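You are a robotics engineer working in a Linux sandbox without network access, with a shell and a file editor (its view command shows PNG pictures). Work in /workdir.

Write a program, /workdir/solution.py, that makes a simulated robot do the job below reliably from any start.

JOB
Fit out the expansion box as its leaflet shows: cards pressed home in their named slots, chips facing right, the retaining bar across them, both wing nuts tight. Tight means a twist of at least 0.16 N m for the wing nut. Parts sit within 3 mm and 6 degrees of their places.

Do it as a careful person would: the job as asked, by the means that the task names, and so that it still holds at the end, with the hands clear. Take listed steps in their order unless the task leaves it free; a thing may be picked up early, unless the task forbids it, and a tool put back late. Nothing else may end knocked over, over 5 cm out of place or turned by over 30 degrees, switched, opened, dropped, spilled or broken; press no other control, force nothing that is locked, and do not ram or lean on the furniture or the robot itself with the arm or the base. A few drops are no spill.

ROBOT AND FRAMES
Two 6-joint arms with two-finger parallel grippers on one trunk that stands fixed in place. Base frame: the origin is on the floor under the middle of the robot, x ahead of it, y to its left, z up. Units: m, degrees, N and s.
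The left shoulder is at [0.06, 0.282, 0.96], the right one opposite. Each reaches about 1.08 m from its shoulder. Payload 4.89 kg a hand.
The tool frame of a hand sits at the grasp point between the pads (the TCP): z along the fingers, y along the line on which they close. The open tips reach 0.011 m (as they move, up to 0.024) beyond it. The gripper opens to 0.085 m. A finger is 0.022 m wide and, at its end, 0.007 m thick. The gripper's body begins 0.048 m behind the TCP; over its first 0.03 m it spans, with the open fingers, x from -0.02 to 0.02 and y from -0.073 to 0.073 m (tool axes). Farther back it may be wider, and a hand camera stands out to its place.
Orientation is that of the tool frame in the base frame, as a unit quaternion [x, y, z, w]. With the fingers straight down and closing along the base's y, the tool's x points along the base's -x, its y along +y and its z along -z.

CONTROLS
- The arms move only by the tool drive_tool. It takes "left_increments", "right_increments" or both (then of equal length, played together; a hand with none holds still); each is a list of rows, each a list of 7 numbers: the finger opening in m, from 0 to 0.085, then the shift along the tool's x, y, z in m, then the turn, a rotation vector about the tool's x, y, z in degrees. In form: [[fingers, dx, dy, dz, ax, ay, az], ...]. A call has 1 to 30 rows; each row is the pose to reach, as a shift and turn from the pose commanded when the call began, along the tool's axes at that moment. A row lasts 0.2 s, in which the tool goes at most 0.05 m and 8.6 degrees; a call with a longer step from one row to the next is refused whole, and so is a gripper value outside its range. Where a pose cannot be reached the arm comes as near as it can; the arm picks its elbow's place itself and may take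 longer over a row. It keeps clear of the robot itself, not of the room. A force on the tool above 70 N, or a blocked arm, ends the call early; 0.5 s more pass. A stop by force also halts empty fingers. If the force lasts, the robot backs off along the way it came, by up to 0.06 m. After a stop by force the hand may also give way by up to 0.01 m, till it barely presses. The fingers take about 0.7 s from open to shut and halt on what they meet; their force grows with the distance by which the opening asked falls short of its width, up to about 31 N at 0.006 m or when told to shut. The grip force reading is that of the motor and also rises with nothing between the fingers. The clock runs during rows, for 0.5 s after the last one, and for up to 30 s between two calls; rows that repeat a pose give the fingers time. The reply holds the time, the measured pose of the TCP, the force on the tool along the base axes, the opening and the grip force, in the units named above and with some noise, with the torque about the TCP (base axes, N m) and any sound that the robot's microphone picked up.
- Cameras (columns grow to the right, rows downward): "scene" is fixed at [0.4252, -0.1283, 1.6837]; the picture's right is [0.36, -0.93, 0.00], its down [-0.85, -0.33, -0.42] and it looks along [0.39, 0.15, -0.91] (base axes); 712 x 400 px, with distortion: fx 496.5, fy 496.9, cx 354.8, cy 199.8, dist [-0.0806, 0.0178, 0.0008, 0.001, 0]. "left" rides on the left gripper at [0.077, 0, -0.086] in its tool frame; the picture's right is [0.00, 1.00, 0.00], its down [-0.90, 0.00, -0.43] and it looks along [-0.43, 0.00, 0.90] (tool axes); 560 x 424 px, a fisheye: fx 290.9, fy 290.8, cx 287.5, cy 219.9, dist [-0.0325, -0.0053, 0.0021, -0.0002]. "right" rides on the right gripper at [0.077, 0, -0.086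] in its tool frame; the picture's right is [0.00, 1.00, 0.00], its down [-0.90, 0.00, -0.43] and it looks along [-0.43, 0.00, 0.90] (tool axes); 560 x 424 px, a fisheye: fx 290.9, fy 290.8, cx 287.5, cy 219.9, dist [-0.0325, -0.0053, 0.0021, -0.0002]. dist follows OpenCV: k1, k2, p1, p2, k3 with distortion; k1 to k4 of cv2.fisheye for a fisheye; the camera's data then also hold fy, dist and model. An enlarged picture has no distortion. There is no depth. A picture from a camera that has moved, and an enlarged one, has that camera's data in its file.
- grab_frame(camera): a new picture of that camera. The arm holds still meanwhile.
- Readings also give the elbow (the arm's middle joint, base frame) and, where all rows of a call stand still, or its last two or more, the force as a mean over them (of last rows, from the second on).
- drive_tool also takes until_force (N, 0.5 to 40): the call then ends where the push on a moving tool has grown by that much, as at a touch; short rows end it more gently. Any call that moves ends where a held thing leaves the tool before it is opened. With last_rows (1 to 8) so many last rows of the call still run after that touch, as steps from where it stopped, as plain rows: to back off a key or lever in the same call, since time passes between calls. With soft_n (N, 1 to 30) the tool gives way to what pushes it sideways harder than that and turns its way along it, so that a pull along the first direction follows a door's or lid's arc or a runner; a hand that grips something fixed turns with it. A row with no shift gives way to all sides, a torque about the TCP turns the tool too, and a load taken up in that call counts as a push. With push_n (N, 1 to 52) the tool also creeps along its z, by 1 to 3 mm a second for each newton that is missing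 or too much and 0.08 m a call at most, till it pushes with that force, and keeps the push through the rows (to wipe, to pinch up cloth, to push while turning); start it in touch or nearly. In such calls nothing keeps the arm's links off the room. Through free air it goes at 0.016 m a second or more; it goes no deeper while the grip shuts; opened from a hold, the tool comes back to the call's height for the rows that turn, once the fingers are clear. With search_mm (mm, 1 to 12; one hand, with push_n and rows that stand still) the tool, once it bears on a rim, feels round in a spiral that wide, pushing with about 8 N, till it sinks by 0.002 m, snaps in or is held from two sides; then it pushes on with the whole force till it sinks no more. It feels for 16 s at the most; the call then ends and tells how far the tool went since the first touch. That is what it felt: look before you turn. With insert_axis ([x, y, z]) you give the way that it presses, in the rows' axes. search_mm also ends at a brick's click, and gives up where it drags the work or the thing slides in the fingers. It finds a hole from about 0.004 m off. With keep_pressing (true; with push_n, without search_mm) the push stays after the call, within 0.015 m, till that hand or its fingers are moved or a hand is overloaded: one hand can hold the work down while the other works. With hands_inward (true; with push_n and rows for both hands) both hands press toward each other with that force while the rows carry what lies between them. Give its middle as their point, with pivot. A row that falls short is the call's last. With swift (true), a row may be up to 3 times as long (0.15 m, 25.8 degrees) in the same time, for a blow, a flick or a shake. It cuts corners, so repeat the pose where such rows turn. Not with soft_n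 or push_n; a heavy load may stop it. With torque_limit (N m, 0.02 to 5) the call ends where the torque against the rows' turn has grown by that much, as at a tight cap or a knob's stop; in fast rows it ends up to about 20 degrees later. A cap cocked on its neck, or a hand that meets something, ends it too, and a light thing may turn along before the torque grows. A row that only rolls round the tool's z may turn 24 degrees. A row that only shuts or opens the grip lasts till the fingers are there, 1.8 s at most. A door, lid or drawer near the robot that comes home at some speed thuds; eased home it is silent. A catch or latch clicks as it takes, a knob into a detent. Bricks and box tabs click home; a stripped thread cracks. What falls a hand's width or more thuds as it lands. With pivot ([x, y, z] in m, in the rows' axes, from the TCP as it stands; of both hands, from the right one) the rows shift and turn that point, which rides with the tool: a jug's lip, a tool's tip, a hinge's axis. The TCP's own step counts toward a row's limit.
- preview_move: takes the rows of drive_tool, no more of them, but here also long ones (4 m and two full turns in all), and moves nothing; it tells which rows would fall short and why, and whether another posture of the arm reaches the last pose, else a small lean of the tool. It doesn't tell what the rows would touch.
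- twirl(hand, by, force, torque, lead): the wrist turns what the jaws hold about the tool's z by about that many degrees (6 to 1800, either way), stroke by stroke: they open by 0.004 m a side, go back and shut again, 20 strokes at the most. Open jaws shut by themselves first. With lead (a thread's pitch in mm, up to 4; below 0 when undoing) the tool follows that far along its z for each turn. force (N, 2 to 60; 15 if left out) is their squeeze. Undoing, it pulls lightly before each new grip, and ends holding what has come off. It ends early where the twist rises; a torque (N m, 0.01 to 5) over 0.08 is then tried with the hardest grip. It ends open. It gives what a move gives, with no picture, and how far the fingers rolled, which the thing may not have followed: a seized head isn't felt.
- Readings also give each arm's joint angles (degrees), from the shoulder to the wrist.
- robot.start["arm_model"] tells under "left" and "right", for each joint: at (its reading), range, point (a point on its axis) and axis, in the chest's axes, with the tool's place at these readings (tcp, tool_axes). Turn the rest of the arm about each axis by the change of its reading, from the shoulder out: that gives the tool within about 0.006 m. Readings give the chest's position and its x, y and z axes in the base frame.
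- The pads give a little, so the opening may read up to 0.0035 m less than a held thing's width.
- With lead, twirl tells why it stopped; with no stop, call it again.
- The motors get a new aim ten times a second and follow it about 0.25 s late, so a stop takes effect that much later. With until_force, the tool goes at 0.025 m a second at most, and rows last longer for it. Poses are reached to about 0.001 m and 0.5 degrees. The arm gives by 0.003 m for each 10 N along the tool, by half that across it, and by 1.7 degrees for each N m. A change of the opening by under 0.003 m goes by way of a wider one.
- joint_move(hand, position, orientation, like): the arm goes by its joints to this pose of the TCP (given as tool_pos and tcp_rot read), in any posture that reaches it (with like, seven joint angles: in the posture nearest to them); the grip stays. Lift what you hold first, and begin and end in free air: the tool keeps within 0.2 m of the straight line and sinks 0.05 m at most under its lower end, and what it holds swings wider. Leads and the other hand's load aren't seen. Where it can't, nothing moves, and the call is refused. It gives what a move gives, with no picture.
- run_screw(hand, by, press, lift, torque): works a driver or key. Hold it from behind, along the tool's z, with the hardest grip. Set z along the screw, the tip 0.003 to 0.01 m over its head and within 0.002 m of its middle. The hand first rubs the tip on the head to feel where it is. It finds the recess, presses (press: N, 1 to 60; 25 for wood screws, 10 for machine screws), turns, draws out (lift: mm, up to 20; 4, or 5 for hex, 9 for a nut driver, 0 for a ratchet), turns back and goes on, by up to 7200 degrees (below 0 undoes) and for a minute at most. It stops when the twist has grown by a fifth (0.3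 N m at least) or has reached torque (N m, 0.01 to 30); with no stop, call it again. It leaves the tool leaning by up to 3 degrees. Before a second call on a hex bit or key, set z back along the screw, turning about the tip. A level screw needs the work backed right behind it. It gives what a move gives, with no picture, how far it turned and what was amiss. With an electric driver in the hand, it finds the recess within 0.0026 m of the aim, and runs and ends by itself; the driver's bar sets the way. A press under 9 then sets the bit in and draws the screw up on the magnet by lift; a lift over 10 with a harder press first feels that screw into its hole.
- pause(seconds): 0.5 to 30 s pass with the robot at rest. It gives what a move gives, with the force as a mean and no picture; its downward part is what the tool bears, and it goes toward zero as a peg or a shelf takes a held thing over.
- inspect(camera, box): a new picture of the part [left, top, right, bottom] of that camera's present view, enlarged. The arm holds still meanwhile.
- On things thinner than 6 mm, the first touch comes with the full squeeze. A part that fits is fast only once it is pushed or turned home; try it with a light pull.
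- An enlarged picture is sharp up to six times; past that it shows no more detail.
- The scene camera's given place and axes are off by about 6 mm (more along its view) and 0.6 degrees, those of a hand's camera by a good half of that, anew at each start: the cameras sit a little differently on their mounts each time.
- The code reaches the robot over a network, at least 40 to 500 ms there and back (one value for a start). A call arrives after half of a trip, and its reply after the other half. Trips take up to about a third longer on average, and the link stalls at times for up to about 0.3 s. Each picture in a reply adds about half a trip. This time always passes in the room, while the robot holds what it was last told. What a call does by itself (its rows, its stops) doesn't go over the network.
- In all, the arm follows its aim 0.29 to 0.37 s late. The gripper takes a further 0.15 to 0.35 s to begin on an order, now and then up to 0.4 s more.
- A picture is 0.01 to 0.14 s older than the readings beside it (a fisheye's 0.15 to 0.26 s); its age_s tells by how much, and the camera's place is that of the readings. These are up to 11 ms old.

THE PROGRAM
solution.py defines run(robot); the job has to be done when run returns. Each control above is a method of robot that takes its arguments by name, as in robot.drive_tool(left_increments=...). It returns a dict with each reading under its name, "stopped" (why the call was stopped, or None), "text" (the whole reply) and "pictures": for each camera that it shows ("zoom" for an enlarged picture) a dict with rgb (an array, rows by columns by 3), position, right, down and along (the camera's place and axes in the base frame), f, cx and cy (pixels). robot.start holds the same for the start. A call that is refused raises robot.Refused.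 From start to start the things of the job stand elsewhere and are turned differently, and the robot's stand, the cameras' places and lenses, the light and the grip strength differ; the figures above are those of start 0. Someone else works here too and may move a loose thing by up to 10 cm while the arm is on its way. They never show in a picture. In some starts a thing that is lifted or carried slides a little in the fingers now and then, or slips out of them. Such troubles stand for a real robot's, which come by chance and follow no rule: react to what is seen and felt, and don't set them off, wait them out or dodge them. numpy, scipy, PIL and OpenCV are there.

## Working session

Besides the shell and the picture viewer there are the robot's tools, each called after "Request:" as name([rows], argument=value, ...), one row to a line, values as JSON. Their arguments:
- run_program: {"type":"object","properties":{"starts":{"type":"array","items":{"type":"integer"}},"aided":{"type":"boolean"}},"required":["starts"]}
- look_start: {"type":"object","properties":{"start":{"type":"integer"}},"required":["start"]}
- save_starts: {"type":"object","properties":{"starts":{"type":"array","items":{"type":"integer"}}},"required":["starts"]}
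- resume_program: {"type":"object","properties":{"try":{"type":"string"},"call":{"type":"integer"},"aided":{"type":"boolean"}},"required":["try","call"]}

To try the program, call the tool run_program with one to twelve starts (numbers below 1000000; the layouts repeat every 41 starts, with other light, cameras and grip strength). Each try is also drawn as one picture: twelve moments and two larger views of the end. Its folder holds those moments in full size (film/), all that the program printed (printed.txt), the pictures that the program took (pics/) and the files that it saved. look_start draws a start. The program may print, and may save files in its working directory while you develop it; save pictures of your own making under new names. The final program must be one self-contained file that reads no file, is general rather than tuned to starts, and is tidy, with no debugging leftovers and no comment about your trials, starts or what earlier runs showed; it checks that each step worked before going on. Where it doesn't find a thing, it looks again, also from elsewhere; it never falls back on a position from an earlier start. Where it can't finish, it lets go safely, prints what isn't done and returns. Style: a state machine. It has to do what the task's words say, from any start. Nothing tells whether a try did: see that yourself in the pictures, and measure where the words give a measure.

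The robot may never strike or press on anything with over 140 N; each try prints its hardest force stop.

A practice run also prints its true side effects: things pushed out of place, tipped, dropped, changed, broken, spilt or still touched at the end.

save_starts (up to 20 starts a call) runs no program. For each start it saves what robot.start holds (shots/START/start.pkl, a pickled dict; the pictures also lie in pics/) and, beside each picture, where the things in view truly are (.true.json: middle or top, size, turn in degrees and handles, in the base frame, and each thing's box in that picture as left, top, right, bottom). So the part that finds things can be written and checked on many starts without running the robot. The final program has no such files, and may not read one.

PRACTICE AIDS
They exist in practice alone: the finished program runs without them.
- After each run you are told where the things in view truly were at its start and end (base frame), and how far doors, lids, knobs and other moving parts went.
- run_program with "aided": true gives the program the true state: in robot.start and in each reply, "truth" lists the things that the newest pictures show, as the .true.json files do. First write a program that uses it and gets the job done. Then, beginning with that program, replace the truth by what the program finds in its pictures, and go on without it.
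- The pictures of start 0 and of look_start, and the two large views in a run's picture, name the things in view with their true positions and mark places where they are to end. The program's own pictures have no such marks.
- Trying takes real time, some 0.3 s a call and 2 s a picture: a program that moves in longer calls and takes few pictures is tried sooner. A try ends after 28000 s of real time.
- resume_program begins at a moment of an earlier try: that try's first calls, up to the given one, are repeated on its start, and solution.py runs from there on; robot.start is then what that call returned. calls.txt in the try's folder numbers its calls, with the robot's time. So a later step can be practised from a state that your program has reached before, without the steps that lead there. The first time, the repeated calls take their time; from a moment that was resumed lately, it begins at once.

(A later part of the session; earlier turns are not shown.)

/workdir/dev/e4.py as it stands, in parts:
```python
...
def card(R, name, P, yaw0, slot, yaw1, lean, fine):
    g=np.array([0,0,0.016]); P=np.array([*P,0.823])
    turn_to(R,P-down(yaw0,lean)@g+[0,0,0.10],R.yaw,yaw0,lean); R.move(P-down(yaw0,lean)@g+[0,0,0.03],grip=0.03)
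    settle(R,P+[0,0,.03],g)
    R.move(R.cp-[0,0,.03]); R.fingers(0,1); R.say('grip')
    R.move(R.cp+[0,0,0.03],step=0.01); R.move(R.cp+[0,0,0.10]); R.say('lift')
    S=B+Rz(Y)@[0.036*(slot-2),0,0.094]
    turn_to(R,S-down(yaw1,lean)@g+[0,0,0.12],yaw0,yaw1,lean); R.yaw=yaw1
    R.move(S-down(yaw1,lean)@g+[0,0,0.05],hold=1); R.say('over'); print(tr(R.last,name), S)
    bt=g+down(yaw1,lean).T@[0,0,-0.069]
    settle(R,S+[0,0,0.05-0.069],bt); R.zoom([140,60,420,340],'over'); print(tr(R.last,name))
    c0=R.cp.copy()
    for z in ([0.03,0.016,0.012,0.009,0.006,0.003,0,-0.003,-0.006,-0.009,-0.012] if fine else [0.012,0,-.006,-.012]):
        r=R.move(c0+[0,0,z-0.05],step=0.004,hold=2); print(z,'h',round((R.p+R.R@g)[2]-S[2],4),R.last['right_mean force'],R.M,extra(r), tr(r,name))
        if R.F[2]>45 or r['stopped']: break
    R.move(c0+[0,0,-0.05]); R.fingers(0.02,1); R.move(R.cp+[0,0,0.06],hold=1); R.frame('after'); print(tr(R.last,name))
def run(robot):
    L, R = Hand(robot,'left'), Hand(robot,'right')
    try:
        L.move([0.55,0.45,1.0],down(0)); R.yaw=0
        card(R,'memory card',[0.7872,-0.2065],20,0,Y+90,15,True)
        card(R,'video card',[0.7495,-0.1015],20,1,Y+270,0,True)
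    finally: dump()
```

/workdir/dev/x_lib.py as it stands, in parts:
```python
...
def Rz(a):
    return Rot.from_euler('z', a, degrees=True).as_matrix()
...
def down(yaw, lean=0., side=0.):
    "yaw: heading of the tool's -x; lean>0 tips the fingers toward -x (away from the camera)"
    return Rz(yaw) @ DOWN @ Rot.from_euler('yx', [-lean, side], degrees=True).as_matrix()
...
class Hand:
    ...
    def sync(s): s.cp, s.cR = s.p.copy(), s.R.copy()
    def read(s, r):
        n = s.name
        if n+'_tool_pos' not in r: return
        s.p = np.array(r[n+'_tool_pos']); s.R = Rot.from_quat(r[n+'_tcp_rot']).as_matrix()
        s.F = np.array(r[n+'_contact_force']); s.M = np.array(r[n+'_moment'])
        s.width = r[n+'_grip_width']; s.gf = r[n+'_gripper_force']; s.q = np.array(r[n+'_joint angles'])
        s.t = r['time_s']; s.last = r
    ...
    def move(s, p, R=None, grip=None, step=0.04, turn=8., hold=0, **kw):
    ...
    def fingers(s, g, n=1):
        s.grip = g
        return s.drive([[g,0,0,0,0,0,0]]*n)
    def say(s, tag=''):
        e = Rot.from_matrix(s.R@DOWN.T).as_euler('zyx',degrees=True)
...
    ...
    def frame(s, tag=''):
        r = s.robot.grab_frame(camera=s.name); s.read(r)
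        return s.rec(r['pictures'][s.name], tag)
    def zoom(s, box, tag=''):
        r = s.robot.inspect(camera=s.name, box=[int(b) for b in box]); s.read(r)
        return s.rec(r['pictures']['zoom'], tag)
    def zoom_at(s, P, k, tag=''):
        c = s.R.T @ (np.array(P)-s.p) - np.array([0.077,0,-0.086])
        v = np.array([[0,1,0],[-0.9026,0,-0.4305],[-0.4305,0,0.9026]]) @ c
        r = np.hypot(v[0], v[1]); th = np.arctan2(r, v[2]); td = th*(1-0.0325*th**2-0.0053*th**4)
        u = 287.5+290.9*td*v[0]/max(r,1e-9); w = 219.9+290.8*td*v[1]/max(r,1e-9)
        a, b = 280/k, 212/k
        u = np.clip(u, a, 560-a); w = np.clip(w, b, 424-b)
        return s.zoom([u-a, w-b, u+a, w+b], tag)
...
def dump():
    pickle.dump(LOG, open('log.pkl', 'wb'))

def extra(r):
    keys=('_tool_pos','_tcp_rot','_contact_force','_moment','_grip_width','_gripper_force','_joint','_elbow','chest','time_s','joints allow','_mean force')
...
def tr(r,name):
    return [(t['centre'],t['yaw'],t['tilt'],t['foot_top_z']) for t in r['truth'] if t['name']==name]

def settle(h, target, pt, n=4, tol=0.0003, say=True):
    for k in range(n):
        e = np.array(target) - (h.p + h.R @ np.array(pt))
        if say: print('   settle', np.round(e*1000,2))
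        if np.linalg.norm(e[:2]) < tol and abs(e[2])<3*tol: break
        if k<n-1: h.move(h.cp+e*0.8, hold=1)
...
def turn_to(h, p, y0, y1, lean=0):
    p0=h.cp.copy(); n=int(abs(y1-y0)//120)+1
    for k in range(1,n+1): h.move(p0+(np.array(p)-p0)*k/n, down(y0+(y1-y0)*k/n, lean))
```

```bash
cd /workdir; cut -c1-200 runs/008_start0/printed.txt | head -32
```

```text
   settle [-0.34  0.26  0.37]
   settle [-0.34  0.36  0.37]
   settle [ 0.26 -0.74 -0.53]
   settle [ 0.56  0.76 -0.43]
grip t=12.7 p=[ 0.7825 -0.2085  0.8382] err=[-0.5 -0.5 -0.4] ypr=[ 20.52 -13.86   5.45] F=[0.3 1.3 1.2] M=[ 0.09  0.02 -0.02] w=0.0121 gf=30.8 stop=None
lift t=15.9 p=[ 0.7831 -0.2083  0.9677] err=[ 0.1 -0.3 -0.9] ypr=[ 20.62 -13.87   5.35] F=[-0.5 -0.8 -0.5] M=[-0.05  0.   -0.02] w=0.0121 gf=30.2 stop=None
over t=20.5 p=[0.7514 0.1567 0.8993] err=[-0.6 -0.1 -0.2] ypr=[ -6.95 -14.97  -1.84] F=[ 0.6  0.4 -0.8] M=[ 0.   -0.01  0.  ] w=0.0121 gf=30.7 stop=None
[([0.757, 0.156, 0.849], -97.0, 1, [0.806, 0.892])] [0.7561 0.1563 0.834 ]
   settle [0.53 0.13 0.15]
   settle [-0.57 -0.37 -0.65]
   settle [-0.57 -0.37 -0.25]
   settle [ 0.33 -0.07  0.95]
[([0.757, 0.156, 0.848], -97.0, 1, [0.805, 0.892])]
0.03 h 0.0296 [-0.02, -0.08, -0.48] [ 0.01  0.01 -0.03] [] [([0.757, 0.156, 0.829], -97.0, 1, [0.786, 0.872])]
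0.016 h 0.0159 [-2.47, 0.27, 0.3] [0.01 0.16 0.01] [] [([0.757, 0.156, 0.815], -97.0, 0, [0.772, 0.858])]
0.012 h 0.0115 [-1.03, 0.6, -0.04] [0.05 0.05 0.01] [] [([0.757, 0.156, 0.81], -97.0, 0, [0.767, 0.854])]
0.009 h 0.008 [-0.45, 0.46, -0.4] [0.02 0.04 0.  ] [] [([0.756, 0.156, 0.807], -97.0, 0, [0.764, 0.85])]
0.006 h 0.0049 [-0.09, 0.11, -0.39] [ 0.    0.01 -0.01] [] [([0.756, 0.156, 0.804], -97.0, 0, [0.761, 0.847])]
0.003 h 0.0029 [-0.11, 0.63, 1.06] [-0.04  0.04 -0.01] [] [([0.756, 0.156, 0.802], -97.0, 0, [0.759, 0.845])]
0 h 0.0018 [-0.57, 1.38, 5.23] [-0.06  0.08  0.01] ['heard: snap'] [([0.756, 0.156, 0.801], -97.0, 0, [0.758, 0.844])]
-0.003 h 0.0018 [-0.32, -0.47, 9.24] [-0.07  0.17  0.02] [] [([0.756, 0.156, 0.801], -97.0, 0, [0.758, 0.844])]
-0.006 h 0.0018 [-1.08, -0.83, 15.64] [-0.11  0.18  0.  ] [] [([0.756, 0.156, 0.801], -97.0, 0, [0.758, 0.844])]
-0.009 h 0.0018 [-2.12, -0.18, 18.66] [-0.08  0.18  0.02] [] [([0.756, 0.156, 0.801], -97.0, 0, [0.758, 0.844])]
-0.012 h 0.0017 [-4.04, -1.22, 23.46] [-0.1   0.15  0.01] [] [([0.756, 0.156, 0.801], -97.0, 0, [0.758, 0.844])]
[([0.756, 0.156, 0.801], -97.0, 0, [0.758, 0.844])]
   settle [-1.23  0.86  0.2 ]
   settle [ 0.57 -0.94 -0.  ]
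   settle [0.37 0.36 0.2 ]
   settle [-0.53 -0.04 -0.9 ]
grip t=59.1 p=[ 0.7506 -0.1022  0.8381] err=[ 1.3 -0.9 -1.2] ypr=[20.15 -0.11  0.02] F=[-0.6 -0.4 -0.2] M=[-0.04 -0.01 -0.04] w=0.0121 gf=30.9 stop=None
lift t=62.3 p=[ 0.7492 -0.1018  0.9691] err=[-0.1 -0.5 -0.2] ypr=[20.15 -0.09  0.13] F=[ 0.4 -0.2 -0.8] M=[ 0.02  0.01 -0.01] w=0.0121 gf=31.4 stop=None
over t=69.5 p=[0.7523 0.1215 0.9006] err=[0.5 1.  0.6] ypr=[173.12   0.    -0.  ] F=[-0.6  0.4 -0.2] M=[-0.02 -0.01  0.02] w=0.0121 gf=30.4 stop=None
```

```bash
cd /workdir/dev; python3 - <<'E'
s=open('e4.py').read()
s=s[:s.index('def run')].replace("settle(R,P+[0,0,.03],g)","settle(R,P+[0,0,.03],g,2,say=False)").replace("bt); R.zoom([140,60,420,340],'over')","bt,2,say=False)").replace("[0.012,0,-.006,-.012]","[0.012,-.006]").replace("R.frame('after'); ","")
s+='''
def run(robot):
    L, R = Hand(robot,'left'), Hand(robot,'right')
    try:
        R.yaw=Y+270
        card(R,'sound card',[0.7995,-0.2405],20,2,Y+90,0,False)
        card(R,'disk card',[0.7632,-0.1395],20,3,Y+90,0,False)
        card(R,'printer card',[0.7735,-0.1685],20,4,Y+270,0,False)
        turn_to(R,[0.55,-0.35,1.05],Y+270,0)
        print('BAR')
        P=np.array([0.744,0.2572,0.78])
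        L.move(P+[0,0,.1],down(5),grip=0.04); L.move(P+[0,0,.02]); settle(L,P+[0,0,.02],[0,0,0],2); L.move(L.cp-[0,0,.02]); L.fingers(0); L.say('grip')
        L.move(L.cp+[0,0,.03],step=.01); L.move(L.cp+[0,0,.11],hold=2); L.say('lift'); print(L.last['left_mean force']); L.frame('bar'); print(tr(L.last,'retaining bar'))
        S=B+[0,0,0.119+0.025+0.006]
        L.move(S+[0,0,.03],down(Y)); L.move(S,hold=1); settle(L,S,[0,0,0]); L.frame('bar'); print(tr(L.last,'retaining bar'))
        L.zoom_at(B+Rz(Y)@[-.104,0,.125],4,'bar');L.zoom_at(B+Rz(Y)@[.104,0,.125],4,'bar')
        r=L.move(L.cp-[0,0,0.024],step=.003,until_force=5); L.say('down'); print(extra(r),tr(r,'retaining bar'))
        L.fingers(0.035); L.move(L.cp+[0,0,.08],hold=1); L.frame('bar'); print(tr(L.last,'retaining bar'))
        print('NUT')
        P=np.array([0.7059,0.3465,0.74+0.003+0.023])
        L.move(P+[0,0,.17],down(15),grip=0.05); L.move(P+[0,0,.03]); settle(L,P+[0,0,.03],[0,0,0]); L.move(L.cp-[0,0,.03],hold=1); L.say('at'); L.fingers(0); L.say('grip'); print(extra(L.last)); z0=L.p[2]-0.74
        L.move(L.cp+[0,0,.03],step=.01); L.move(L.cp+[0,0,.12],hold=2); L.frame('nut'); L.zoom_at(L.p-[0,0,.02],4,'nut'); print(tr(L.last,'wing nut'))
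        S=B+Rz(Y)@[-.104,0,.119+z0+.004]
        L.move(S+[0,0,.02],down(80)); L.move(S,hold=1); settle(L,S,[0,0,0]); L.zoom_at(L.p-[0,0,.03],4,'nut'); print(tr(L.last,'wing nut'),S)
        r=L.move(L.cp-[0,0,0.012],step=.002,until_force=3); L.say('down'); print(extra(r),tr(r,'wing nut'),L.p[2]-z0); L.zoom_at(L.p-[0,0,.03],4,'nut')
        print('calls')
        for k in range(3):
            r=robot.twirl(hand='left',by=720,force=15,torque=0.2,lead=1.0); L.read(r); L.sync(); L.say('twirl'); print(extra(r),tr(r,'wing nut')); L.zoom_at(L.p-[0,0,.03],4,'nut'); print(tr(L.last,'wing nut'))
    finally: dump()
'''
open('e5.py','w').write(s)
E
cat x_lib.py e5.py > ../solution.py
```

```text
(no output)
```

Request:
resume_program(try="runs/008_start0", call=62, aided=true)

```text
start 0: the program ran to its end; ended at 394 s after 94 calls; force stops 0; side effects: none; picture: runs/009_start0/film.png
truly, at the start (base frame, m): expansion box middle [0.739, 0.086, 0.8], turned -97.0 degrees; retaining bar middle [0.744, 0.257, 0.759], turned 5.0 degrees; memory card middle [0.787, -0.206, 0.788], turned -70.0 degrees; video card middle [0.75, -0.103, 0.788], turned 110.0 degrees; sound card middle [0.799, -0.24, 0.788], turned -70.0 degrees; disk card middle [0.763, -0.139, 0.788], turned -70.0 degrees; printer card middle [0.774, -0.17, 0.788], turned 110.0 degrees; wing nut middle [0.706, 0.346, 0.748], turned -75.0 degrees; wing nut middle [0.763, 0.357, 0.748], turned 61.0 degrees; bar rest middle [0.744, 0.257, 0.747], turned -85.0 degrees; card holder middle [0.775, -0.171, 0.752], turned -70.0 degrees
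truly, at the end (base frame, m): expansion box middle [0.739, 0.086, 0.8], turned -97.0 degrees; retaining bar middle [0.747, 0.086, 0.849], turned -97.0 degrees; memory card middle [0.756, 0.156, 0.801], turned -97.0 degrees; video card middle [0.752, 0.121, 0.801], turned -97.0 degrees; sound card middle [0.747, 0.085, 0.801], turned -97.0 degrees; disk card middle [0.743, 0.049, 0.801], turned -97.0 degrees; printer card middle [0.739, 0.014, 0.801], turned -97.0 degrees; wing nut middle [0.76, 0.188, 0.861], turned -9.0 degrees; wing nut middle [0.763, 0.357, 0.748], turned 61.0 degrees; bar rest middle [0.744, 0.257, 0.747], turned -85.0 degrees; expansion box leaflet middle [0.937, 0.031, 0.889], turned -90.0 degrees; card holder middle [0.775, -0.171, 0.752], turned -70.0 degrees; microswitch middle [0.533, -0.59, 0.745], turned 70.0 degrees; microswitch middle [0.524, -0.659, 0.745], turned -165.0 degrees; microswitch middle [0.585, -0.651, 0.745], turned 10.0 degrees; stick shaft middle [0.699, -0.655, 0.788], turned -90.0 degrees
r=[ 0.2  1.5 -0.4] ypr=[14.93  0.03  0.23] F=[-0.3 -1.1  0.3] M=[-0.03  0.   -0.02] w=0.0505 gf=0.1 stop=None
grip t=226.8 p=[0.7055 0.3473 0.766 ] err=[ 0.2  1.5 -0.4] ypr=[14.93 -0.08  0.24] F=[ 0.1 -1.1 -0.1] M=[ 0.01 -0.01  0.02] w=0.0327 gf=30.8 stop=None
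[]
[([0.707, 0.345, 0.9], -75.0, 1, [0.891, 0.908]), ([0.763, 0.357, 0.748], 61.0, 0, [0.74, 0.757])]
   settle [ 0.29 -0.25 -0.3 ]
   settle [-0.51  0.65 -0.4 ]
   settle [ 0.19 -0.55  0.7 ]
   settle [-0.31  0.55  0.  ]
[([0.76, 0.188, 0.872], -10.0, 1, [0.863, 0.88]), ([0.763, 0.357, 0.748], 61.0, 0, [0.74, 0.757])] [0.76  0.188 0.889]
STOP stopped in row 5 (left hand): the force on the tool changed by as much as was asked; the commanded pose now lies on the row's line, as far along as the tool got
down t=241.1 p=[0.7598 0.1875 0.8846] err=[0. 0. 0.] ypr=[79.7  -0.16 -0.01] F=[-0.4 -0.7  0.5] M=[-0.01 -0.05  0.01] w=0.0327 gf=30.8 stop=stopped in row 5 (left hand): the force on the tool changed by as much as was asked; the commanded pose now lies on the row's line, as far along as the tool got
["stopped in row 5 (left hand): the force on the tool changed by as much as was asked; the commanded pose now lies on the row's line, as far along as the tool got"] [([0.76, 0.188, 0.867], -10.0, 0, [0.859, 0.876]), ([0.763, 0.357, 0.748], 61.0, 0, [0.74, 0.757])] 0.8586
calls
twirl t=286.2 p=[0.7597 0.188  0.8837] err=[0. 0. 0.] ypr=[-99.66  -0.46  -0.36] F=[ 0.  -0.6  0.1] M=[-0.04 -0.02 -0.01] w=0.0485 gf=0.0 stop=None
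['fingers rolled: 720.0', 'strokes: 5'] [([0.76, 0.188, 0.865], -10.0, 0, [0.857, 0.874]), ([0.763, 0.357, 0.748], 61.0, 0, [0.74, 0.757])]
[([0.76, 0.188, 0.865], -10.0, 0, [0.857, 0.874]), ([0.763, 0.357, 0.748], 61.0, 0, [0.74, 0.757])]
twirl t=339.7 p=[0.7601 0.1884 0.8833] err=[0. 0. 0.] ypr=[-99.24   0.66  -0.11] F=[-0.4 -0.3 -0.3] M=[ 0.01 -0.01  0.  ] w=0.049 gf=0.0 stop=None
['fingers rolled: 720.0', 'strokes: 5'] [([0.76, 0.188, 0.863], -9.0, 0, [0.855, 0.872]), ([0.763, 0.357, 0.748], 61.0, 0, [0.74, 0.757])]
[([0.76, 0.188, 0.863], -9.0, 0, [0.855, 0.872]), ([0.763, 0.357, 0.748], 61.0, 0, [0.74, 0.757])]
twirl t=393.8 p=[0.76   0.1881 0.8822] err=[0. 0. 0.] ypr=[-99.01   0.91  -0.17] F=[ 0.4  0.5 -0.7] M=[0.01 0.02 0.01] w=0.049 gf=0.1 stop=None
['fingers rolled: 720.0', 'strokes: 5'] [([0.76, 0.188, 0.861], -9.0, 0, [0.853, 0.87]), ([0.763, 0.357, 0.748], 61.0, 0, [0.74, 0.757])]
[([0.76, 0.188, 0.861], -9.0, 0, [0.853, 0.87]), ([0.763, 0.357, 0.748], 61.0, 0, [0.74, 0.757])]
```

```bash
cd /workdir; ls; ls dev runs; cat dev/x_lib.py; cat dev/e5.py
```

```text
dev
mont.py
pics
runs
shots
solution.py
start0
tab.py
view
dev:
cal0.pkl
cal1.pkl
e1.py
e2.py
e3.py
e4.py
e5.py
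g1.py
g2.py
g3.py
g4.py
g5.py
g6.py
g7.py
g8.py
geo.py
lay.py
r1.py
show.py
x_lib.py

runs:
003_start0
003_start18
004_start0
004_start18
005_start0
006_start0
007_start0
008_start0
009_start0
import numpy as np, pickle, cv2
from scipy.spatial.transform import Rotation as Rot
np.set_printoptions(precision=4, suppress=True, linewidth=160)
def Rz(a):
    return Rot.from_euler('z', a, degrees=True).as_matrix()
DOWN = np.diag([-1., 1., -1.])
def down(yaw, lean=0., side=0.):
    "yaw: heading of the tool's -x; lean>0 tips the fingers toward -x (away from the camera)"
    return Rz(yaw) @ DOWN @ Rot.from_euler('yx', [-lean, side], degrees=True).as_matrix()
LOG=[]
class Hand:
    def __init__(s, robot, name):
        s.robot, s.name = robot, name
        s.read(robot.start); s.grip = s.width; s.sync()
    def sync(s): s.cp, s.cR = s.p.copy(), s.R.copy()
    def read(s, r):
        n = s.name
        if n+'_tool_pos' not in r: return
        s.p = np.array(r[n+'_tool_pos']); s.R = Rot.from_quat(r[n+'_tcp_rot']).as_matrix()
        s.F = np.array(r[n+'_contact_force']); s.M = np.array(r[n+'_moment'])
        s.width = r[n+'_grip_width']; s.gf = r[n+'_gripper_force']; s.q = np.array(r[n+'_joint angles'])
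        s.t = r['time_s']; s.last = r
    def drive(s, rows, **kw):
        r = s.robot.drive_tool(**{s.name+'_increments': [[float(x) for x in row] for row in rows]}, **kw)
        s.read(r)
        s.cp, s.cR = s.cp + s.cR @ np.array(rows[-1][1:4]), s.cR @ Rot.from_rotvec(rows[-1][4:], degrees=True).as_matrix()
        if r['stopped'] or (np.linalg.norm(s.cp-s.p) > 0.005 and np.linalg.norm(s.F)<4): print('STOP', r['stopped']); s.sync()
        return r
    def move(s, p, R=None, grip=None, step=0.04, turn=8., hold=0, **kw):
        if R is None: R = s.cR
        if grip is not None: s.grip = grip
        s.grip=min(s.grip,0.085)
        while True:
            d = s.cR.T @ (np.array(p)-s.cp); w = Rot.from_matrix(s.cR.T @ R).as_rotvec(degrees=True)
            n = int(max(1, np.ceil(np.linalg.norm(d)/step), np.ceil(np.linalg.norm(w)/turn)))
            m = min(n, 30-hold)
            rows = [[s.grip, *(d*k/n), *(w*k/n)] for k in range(1, m+1)]
            r = s.drive(rows+[rows[-1]]*hold, **kw)
            if m == n or r['stopped']: return r
    def fingers(s, g, n=1):
        s.grip = g
        return s.drive([[g,0,0,0,0,0,0]]*n)
    def say(s, tag=''):
        e = Rot.from_matrix(s.R@DOWN.T).as_euler('zyx',degrees=True)
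        print(f"{tag} t={s.t:.1f} p={s.p} err={np.round((s.p-s.cp)*1000,1)} ypr={np.round(e,2)} F={s.F} M={s.M} w={s.width} gf={s.gf} stop={s.last['stopped']}")
    def rec(s, pic, tag):
        LOG.append(dict(tag=tag, hand=s.name, p=s.p.copy(), R=s.R.copy(), pic=pic, width=s.width))
        return pic
    def frame(s, tag=''):
        r = s.robot.grab_frame(camera=s.name); s.read(r)
        return s.rec(r['pictures'][s.name], tag)
    def zoom(s, box, tag=''):
        r = s.robot.inspect(camera=s.name, box=[int(b) for b in box]); s.read(r)
        return s.rec(r['pictures']['zoom'], tag)
    def zoom_at(s, P, k, tag=''):
        c = s.R.T @ (np.array(P)-s.p) - np.array([0.077,0,-0.086])
        v = np.array([[0,1,0],[-0.9026,0,-0.4305],[-0.4305,0,0.9026]]) @ c
        r = np.hypot(v[0], v[1]); th = np.arctan2(r, v[2]); td = th*(1-0.0325*th**2-0.0053*th**4)
        u = 287.5+290.9*td*v[0]/max(r,1e-9); w = 219.9+290.8*td*v[1]/max(r,1e-9)
        a, b = 280/k, 212/k
        u = np.clip(u, a, 560-a); w = np.clip(w, b, 424-b)
        return s.zoom([u-a, w-b, u+a, w+b], tag)
    def look(s, P, dist, yaw, lean=-25.5):
        R = down(yaw, lean)
        p = np.array(P) - R @ (np.array([0.077,0,-0.086]) + dist*np.array([-0.4305,0,0.9026]))
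        return s.move(p, R, hold=2)
def scene_zoom(robot, P, k, tag=''):
    c = robot.start['pictures']['scene'] if 'scene' in robot.start['pictures'] else robot.grab_frame(camera='scene')['pictures']['scene']
    v = np.array([c['right'], c['down'], c['along']]) @ (np.array(P)-c['position'])
    x = v[:2]/v[2]; r2 = x@x; x = x*(1+c['dist'][0]*r2+c['dist'][1]*r2*r2)
    u, w = c['cx']+c['f']*x[0], c['cy']+c['f']*x[1]
    a, b = 356/k, 200/k
    u = np.clip(u, a, 712-a); w = np.clip(w, b, 400-b)
    pic = robot.inspect(camera='scene', box=[int(u-a), int(w-b), int(u+a), int(w+b)])['pictures']['zoom']
    LOG.append(dict(tag=tag, hand='scene', pic=pic))
    return pic
def truth(r):
    T = {}
    for t in r['truth'] if isinstance(r['truth'], list) else r['truth']['things']:
        T.setdefault(t['name'], []).append(t)
    return T
def dump():
    pickle.dump(LOG, open('log.pkl', 'wb'))

def extra(r):
    keys=('_tool_pos','_tcp_rot','_contact_force','_moment','_grip_width','_gripper_force','_joint','_elbow','chest','time_s','joints allow','_mean force')
    return [l for l in r['text'].split('\n') if not any(k in l for k in keys)]
def tr(r,name):
    return [(t['centre'],t['yaw'],t['tilt'],t['foot_top_z']) for t in r['truth'] if t['name']==name]

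def settle(h, target, pt, n=4, tol=0.0003, say=True):
    for k in range(n):
        e = np.array(target) - (h.p + h.R @ np.array(pt))
        if say: print('   settle', np.round(e*1000,2))
        if np.linalg.norm(e[:2]) < tol and abs(e[2])<3*tol: break
        if k<n-1: h.move(h.cp+e*0.8, hold=1)
def ynear(a, b): return b+(a-b+180)%360-180
def turn_to(h, p, y0, y1, lean=0):
    p0=h.cp.copy(); n=int(abs(y1-y0)//120)+1
    for k in range(1,n+1): h.move(p0+(np.array(p)-p0)*k/n, down(y0+(y1-y0)*k/n, lean))
B = np.array([0.7475,0.0848,0.74]); Y=-96.9
def card(R, name, P, yaw0, slot, yaw1, lean, fine):
    g=np.array([0,0,0.016]); P=np.array([*P,0.823])
    turn_to(R,P-down(yaw0,lean)@g+[0,0,0.10],R.yaw,yaw0,lean); R.move(P-down(yaw0,lean)@g+[0,0,0.03],grip=0.03)
    settle(R,P+[0,0,.03],g,2,say=False)
    R.move(R.cp-[0,0,.03]); R.fingers(0,1); R.say('grip')
    R.move(R.cp+[0,0,0.03],step=0.01); R.move(R.cp+[0,0,0.10]); R.say('lift')
    S=B+Rz(Y)@[0.036*(slot-2),0,0.094]
    turn_to(R,S-down(yaw1,lean)@g+[0,0,0.12],yaw0,yaw1,lean); R.yaw=yaw1
    R.move(S-down(yaw1,lean)@g+[0,0,0.05],hold=1); R.say('over'); print(tr(R.last,name), S)
    bt=g+down(yaw1,lean).T@[0,0,-0.069]
    settle(R,S+[0,0,0.05-0.069],bt,2,say=False); print(tr(R.last,name))
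    c0=R.cp.copy()
    for z in ([0.03,0.016,0.012,0.009,0.006,0.003,0,-0.003,-0.006,-0.009,-0.012] if fine else [0.012,-.006]):
        r=R.move(c0+[0,0,z-0.05],step=0.004,hold=2); print(z,'h',round((R.p+R.R@g)[2]-S[2],4),R.last['right_mean force'],R.M,extra(r), tr(r,name))
        if R.F[2]>45 or r['stopped']: break
    R.move(c0+[0,0,-0.05]); R.fingers(0.02,1); R.move(R.cp+[0,0,0.06],hold=1); print(tr(R.last,name))

def run(robot):
    L, R = Hand(robot,'left'), Hand(robot,'right')
    try:
        R.yaw=Y+270
        card(R,'sound card',[0.7995,-0.2405],20,2,Y+90,0,False)
        card(R,'disk card',[0.7632,-0.1395],20,3,Y+90,0,False)
        card(R,'printer card',[0.7735,-0.1685],20,4,Y+270,0,False)
        turn_to(R,[0.55,-0.35,1.05],Y+270,0)
        print('BAR')
        P=np.array([0.744,0.2572,0.78])
        L.move(P+[0,0,.1],down(5),grip=0.04); L.move(P+[0,0,.02]); settle(L,P+[0,0,.02],[0,0,0],2); L.move(L.cp-[0,0,.02]); L.fingers(0); L.say('grip')
        L.move(L.cp+[0,0,.03],step=.01); L.move(L.cp+[0,0,.11],hold=2); L.say('lift'); print(L.last['left_mean force']); L.frame('bar'); print(tr(L.last,'retaining bar'))
        S=B+[0,0,0.119+0.025+0.006]
        L.move(S+[0,0,.03],down(Y)); L.move(S,hold=1); settle(L,S,[0,0,0]); L.frame('bar'); print(tr(L.last,'retaining bar'))
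        L.zoom_at(B+Rz(Y)@[-.104,0,.125],4,'bar');L.zoom_at(B+Rz(Y)@[.104,0,.125],4,'bar')
        r=L.move(L.cp-[0,0,0.024],step=.003,until_force=5); L.say('down'); print(extra(r),tr(r,'retaining bar'))
        L.fingers(0.035); L.move(L.cp+[0,0,.08],hold=1); L.frame('bar'); print(tr(L.last,'retaining bar'))
        print('NUT')
        P=np.array([0.7059,0.3465,0.74+0.003+0.023])
        L.move(P+[0,0,.17],down(15),grip=0.05); L.move(P+[0,0,.03]); settle(L,P+[0,0,.03],[0,0,0]); L.move(L.cp-[0,0,.03],hold=1); L.say('at'); L.fingers(0); L.say('grip'); print(extra(L.last)); z0=L.p[2]-0.74
        L.move(L.cp+[0,0,.03],step=.01); L.move(L.cp+[0,0,.12],hold=2); L.frame('nut'); L.zoom_at(L.p-[0,0,.02],4,'nut'); print(tr(L.last,'wing nut'))
        S=B+Rz(Y)@[-.104,0,.119+z0+.004]
        L.move(S+[0,0,.02],down(80)); L.move(S,hold=1); settle(L,S,[0,0,0]); L.zoom_at(L.p-[0,0,.03],4,'nut'); print(tr(L.last,'wing nut'),S)
        r=L.move(L.cp-[0,0,0.012],step=.002,until_force=3); L.say('down'); print(extra(r),tr(r,'wing nut'),L.p[2]-z0); L.zoom_at(L.p-[0,0,.03],4,'nut')
        print('calls')
        for k in range(3):
            r=robot.twirl(hand='left',by=720,force=15,torque=0.2,lead=1.0); L.read(r); L.sync(); L.say('twirl'); print(extra(r),tr(r,'wing nut')); L.zoom_at(L.p-[0,0,.03],4,'nut'); print(tr(L.last,'wing nut'))
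    finally: dump()
```

```bash
cd /workdir; cat runs/009_start0/printed.txt | cut -c1-260 | head -120; tail -30 runs/009_start0/calls.txt | cut -c1-200
```

```text
grip t=104.9 p=[ 0.7999 -0.2416  0.8393] err=[ 0.9 -0.8  1.1] ypr=[19.92  0.27  0.19] F=[0.1 0.7 0.2] M=[ 0.03  0.03 -0.04] w=0.0121 gf=30.7 stop=None
lift t=108.1 p=[ 0.8002 -0.2413  0.9687] err=[ 1.2 -0.5  0.5] ypr=[19.92  0.25  0.07] F=[-0.3  0.1 -0.7] M=[-0.02  0.    0.02] w=0.0121 gf=30.9 stop=None
over t=112.3 p=[0.7484 0.0852 0.9001] err=[0.9 0.4 0.1] ypr=[-6.99  0.24 -0.21] F=[-0.9 -0.8  0.2] M=[0.02 0.01 0.01] w=0.0121 gf=30.6 stop=None
[([0.749, 0.085, 0.849], -97.0, 1, [0.805, 0.892])] [0.7475 0.0848 0.834 ]
[([0.749, 0.085, 0.849], -97.0, 1, [0.805, 0.892])]
0.012 h 0.0121 [-0.02, -0.37, -0.8] [-0.04  0.    0.  ] [] [([0.748, 0.085, 0.81], -97.0, 1, [0.767, 0.854])]
-0.006 h 0.0025 [-2.29, -0.35, 13.7] [-0.08  0.16  0.02] ['heard: snap'] [([0.747, 0.085, 0.801], -97.0, 0, [0.758, 0.844])]
[([0.747, 0.085, 0.801], -97.0, 0, [0.758, 0.844])]
grip t=131.8 p=[ 0.764  -0.1408  0.8475] err=[ 1.  -0.6  8.7] ypr=[19.7  -0.15 -0.21] F=[-0.5 -0.3 13.2] M=[-0.02  0.06  0.  ] w=0.012 gf=30.7 stop=None
lift t=135.0 p=[ 0.7631 -0.1396  0.9699] err=[0.1 0.6 1.1] ypr=[19.7   0.07 -0.25] F=[-0.4  0.1 -0.2] M=[-0.03  0.02 -0.03] w=0.012 gf=30.7 stop=None
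over t=138.4 p=[0.7439 0.046  0.9005] err=[ 0.7 -3.1  0.5] ypr=[-7.11  0.12 -0.11] F=[-0.3  0.2 -0.6] M=[0.01 0.   0.02] w=0.012 gf=31.0 stop=None
[([0.744, 0.048, 0.841], -97.0, 3, [0.797, 0.884])] [0.7432 0.0491 0.834 ]
[([0.743, 0.051, 0.84], -97.0, 3, [0.797, 0.884])]
0.012 h 0.0142 [4.45, -2.24, 1.35] [-0.17 -0.25  0.13] [] [([0.744, 0.05, 0.814], -97.0, 2, [0.768, 0.859])]
-0.006 h 0.0014 [3.61, -4.05, 13.93] [-0.15 -0.25  0.07] ['heard: snap'] [([0.744, 0.05, 0.801], -97.0, 2, [0.757, 0.846])]
[([0.743, 0.049, 0.801], -97.0, 0, [0.758, 0.844])]
grip t=157.1 p=[ 0.7736 -0.1679  0.838 ] err=[-0.5  0.8  0.8] ypr=[19.92 -0.29 -0.3 ] F=[ 0.2 -2.2 -0.5] M=[-0.17 -0.08 -0.06] w=0.0127 gf=30.8 stop=None
lift t=160.3 p=[ 0.775  -0.1704  0.9676] err=[ 0.9 -1.7  0.4] ypr=[20.15  0.02  0.11] F=[-0.8 -0.6 -0.7] M=[0.02 0.03 0.  ] w=0.0118 gf=31.2 stop=None
over t=167.7 p=[0.7399 0.013  0.9011] err=[ 1.  -0.3  1.1] ypr=[172.78   0.01  -0.11] F=[-0.1 -0.4 -0.8] M=[-0.01  0.02  0.02] w=0.0118 gf=31.0 stop=None
[([0.74, 0.013, 0.851], -97.0, 1, [0.808, 0.894])] [0.7389 0.0133 0.834 ]
[([0.739, 0.014, 0.85], -97.0, 1, [0.806, 0.893])]
0.012 h 0.0113 [0.09, 0.0, -1.18] [0.01 0.01 0.  ] [] [([0.739, 0.013, 0.811], -97.0, 0, [0.768, 0.854])]
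-0.006 h 0.0014 [-3.17, -1.33, 14.88] [-0.05  0.19  0.02] ['heard: snap'] [([0.739, 0.013, 0.801], -97.0, 0, [0.758, 0.844])]
[([0.739, 0.013, 0.801], -97.0, 0, [0.758, 0.844])]
BAR
   settle [ 1.2  2.4 -1.1]
   settle [ 0.1  0.  -0.2]
grip t=194.7 p=[0.745  0.2575 0.7813] err=[ 0.  -1.6  2.2] ypr=[ 4.82  0.1  -0.23] F=[-0.1  0.6  0.8] M=[-0.01  0.03 -0.03] w=0.02 gf=30.8 stop=None
lift t=198.2 p=[0.7444 0.2577 0.9194] err=[-0.6 -1.4  0.3] ypr=[ 4.82  0.22 -0.24] F=[-0.2  1.2 -0.6] M=[-0.02  0.    0.01] w=0.02 gf=30.8 stop=None
[-0.35, -0.04, -0.45]
[([0.744, 0.258, 0.897], 5.0, 0, [0.893, 0.901])]
   settle [-0.9  1.  -1.6]
   settle [-0.5 -0.1 -0.4]
   settle [ 0.4  0.7 -0.3]
   settle [-0.1 -0.8  0.1]
[([0.748, 0.086, 0.868], -97.0, 0, [0.863, 0.872])]
STOP stopped in row 9 (left hand): the force on the tool changed by as much as was asked; the commanded pose now lies on the row's line, as far along as the tool got
down t=211.0 p=[0.7466 0.0852 0.8708] err=[0. 0. 0.] ypr=[-96.81   0.    -0.  ] F=[ 0.4 -0.3  0.3] M=[ 0.06 -0.05 -0.08] w=0.02 gf=30.8 stop=stopped in row 9 (left hand): the force on the tool changed by as much as was asked; the commanded pose now lies on the
["stopped in row 9 (left hand): the force on the tool changed by as much as was asked; the commanded pose now lies on the row's line, as far along as the tool got"] [([0.747, 0.086, 0.849], -97.0, 0, [0.845, 0.853])]
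[([0.747, 0.086, 0.849], -97.0, 0, [0.845, 0.853])]
NUT
   settle [-0.1 -0.9  1.1]
   settle [-0.4  0.  -0.3]
   settle [-0.3  0.  -0.3]
   settle [-0.3  0.  -0.3]
at t=225.2 p=[0.7055 0.3473 0.766 ] err=[ 0.2  1.5 -0.4] ypr=[14.93  0.03  0.23] F=[-0.3 -1.1  0.3] M=[-0.03  0.   -0.02] w=0.0505 gf=0.1 stop=None
grip t=226.8 p=[0.7055 0.3473 0.766 ] err=[ 0.2  1.5 -0.4] ypr=[14.93 -0.08  0.24] F=[ 0.1 -1.1 -0.1] M=[ 0.01 -0.01  0.02] w=0.0327 gf=30.8 stop=None
[]
[([0.707, 0.345, 0.9], -75.0, 1, [0.891, 0.908]), ([0.763, 0.357, 0.748], 61.0, 0, [0.74, 0.757])]
   settle [ 0.29 -0.25 -0.3 ]
   settle [-0.51  0.65 -0.4 ]
   settle [ 0.19 -0.55  0.7 ]
   settle [-0.31  0.55  0.  ]
[([0.76, 0.188, 0.872], -10.0, 1, [0.863, 0.88]), ([0.763, 0.357, 0.748], 61.0, 0, [0.74, 0.757])] [0.76  0.188 0.889]
STOP stopped in row 5 (left hand): the force on the tool changed by as much as was asked; the commanded pose now lies on the row's line, as far along as the tool got
down t=241.1 p=[0.7598 0.1875 0.8846] err=[0. 0. 0.] ypr=[79.7  -0.16 -0.01] F=[-0.4 -0.7  0.5] M=[-0.01 -0.05  0.01] w=0.0327 gf=30.8 stop=stopped in row 5 (left hand): the force on the tool changed by as much as was asked; the commanded pose now lies on the 
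["stopped in row 5 (left hand): the force on the tool changed by as much as was asked; the commanded pose now lies on the row's line, as far along as the tool got"] [([0.76, 0.188, 0.867], -10.0, 0, [0.859, 0.876]), ([0.763, 0.357, 0.748], 61.0, 0, [0.74, 0.75
calls
twirl t=286.2 p=[0.7597 0.188  0.8837] err=[0. 0. 0.] ypr=[-99.66  -0.46  -0.36] F=[ 0.  -0.6  0.1] M=[-0.04 -0.02 -0.01] w=0.0485 gf=0.0 stop=None
['fingers rolled: 720.0', 'strokes: 5'] [([0.76, 0.188, 0.865], -10.0, 0, [0.857, 0.874]), ([0.763, 0.357, 0.748], 61.0, 0, [0.74, 0.757])]
[([0.76, 0.188, 0.865], -10.0, 0, [0.857, 0.874]), ([0.763, 0.357, 0.748], 61.0, 0, [0.74, 0.757])]
twirl t=339.7 p=[0.7601 0.1884 0.8833] err=[0. 0. 0.] ypr=[-99.24   0.66  -0.11] F=[-0.4 -0.3 -0.3] M=[ 0.01 -0.01  0.  ] w=0.049 gf=0.0 stop=None
['fingers rolled: 720.0', 'strokes: 5'] [([0.76, 0.188, 0.863], -9.0, 0, [0.855, 0.872]), ([0.763, 0.357, 0.748], 61.0, 0, [0.74, 0.757])]
[([0.76, 0.188, 0.863], -9.0, 0, [0.855, 0.872]), ([0.763, 0.357, 0.748], 61.0, 0, [0.74, 0.757])]
twirl t=393.8 p=[0.76   0.1881 0.8822] err=[0. 0. 0.] ypr=[-99.01   0.91  -0.17] F=[ 0.4  0.5 -0.7] M=[0.01 0.02 0.01] w=0.049 gf=0.1 stop=None
['fingers rolled: 720.0', 'strokes: 5'] [([0.76, 0.188, 0.861], -9.0, 0, [0.853, 0.87]), ([0.763, 0.357, 0.748], 61.0, 0, [0.74, 0.757])]
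[([0.76, 0.188, 0.861], -9.0, 0, [0.853, 0.87]), ([0.763, 0.357, 0.748], 61.0, 0, [0.74, 0.757])]
127 208.2 s inspect
128 211.0 s drive_tool
129 212.7 s drive_tool
130 214.3 s drive_tool
131 214.6 s grab_frame
132 218.4 s drive_tool
133 220.1 s drive_tool
134 221.4 s drive_tool
135 222.6 s drive_tool
136 223.9 s drive_tool
137 225.2 s drive_tool
138 226.8 s drive_tool
139 228.6 s drive_tool
140 230.5 s drive_tool
141 230.7 s grab_frame
142 231.1 s inspect
143 233.9 s drive_tool
144 235.2 s drive_tool
145 236.5 s drive_tool
146 237.8 s drive_tool
147 239.1 s drive_tool
148 239.3 s inspect
149 241.1 s drive_tool
150 241.3 s inspect
151 286.2 s twirl
152 286.4 s inspect
153 339.7 s twirl
154 340.0 s inspect
155 393.8 s twirl
156 394.0 s inspect
```

```bash
cd /workdir/dev; cat > e6.py <<'EOF'
def run(robot):
    L, R = Hand(robot,'left'), Hand(robot,'right')
    try:
        r=robot.pause(seconds=0.5); L.read(r); R.read(r); L.sync(); R.sync(); L.grip=L.width
        L.say('start'); print(L.q)
        L.move(L.cp-[0,0,.003],hold=1)
        for k in range(2):
            r=robot.twirl(hand='left',by=720,force=15,torque=0.2,lead=1.0); L.read(r); L.sync(); L.say('twirl'); print(L.q); print(extra(r),tr(r,'wing nut')); L.zoom_at(L.p-[0,0,.03],4,'nut'); print(tr(L.last,'wing nut'))
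            print({k:v for k,v in r.items() if k not in ('pictures','truth','text') and 'right' not in k})
    finally: dump()
EOF
cat x_lib.py e6.py > ../solution.py; cat show.py; python3 show.py 009_start0 4 0.6 bar nut
```

```text
import sys,pickle
from PIL import Image, ImageDraw
from geo import stack
run,cols,scale=sys.argv[1],int(sys.argv[2]),float(sys.argv[3]); sel=sys.argv[4:]
L=pickle.load(open(f'/workdir/runs/{run}/log.pkl','rb')); ims=[]
for i,e in enumerate(L):
    if e['tag'] in sel or str(i) in sel:
        im=Image.fromarray(e['pic']['rgb']); im=im.resize((int(im.width*scale),int(im.height*scale)),Image.LANCZOS)
        ImageDraw.Draw(im).text((3,3),f"{i} {e['tag']}",fill='cyan'); ims.append(im)
stack(ims,cols,'/workdir/view/a.png')
```

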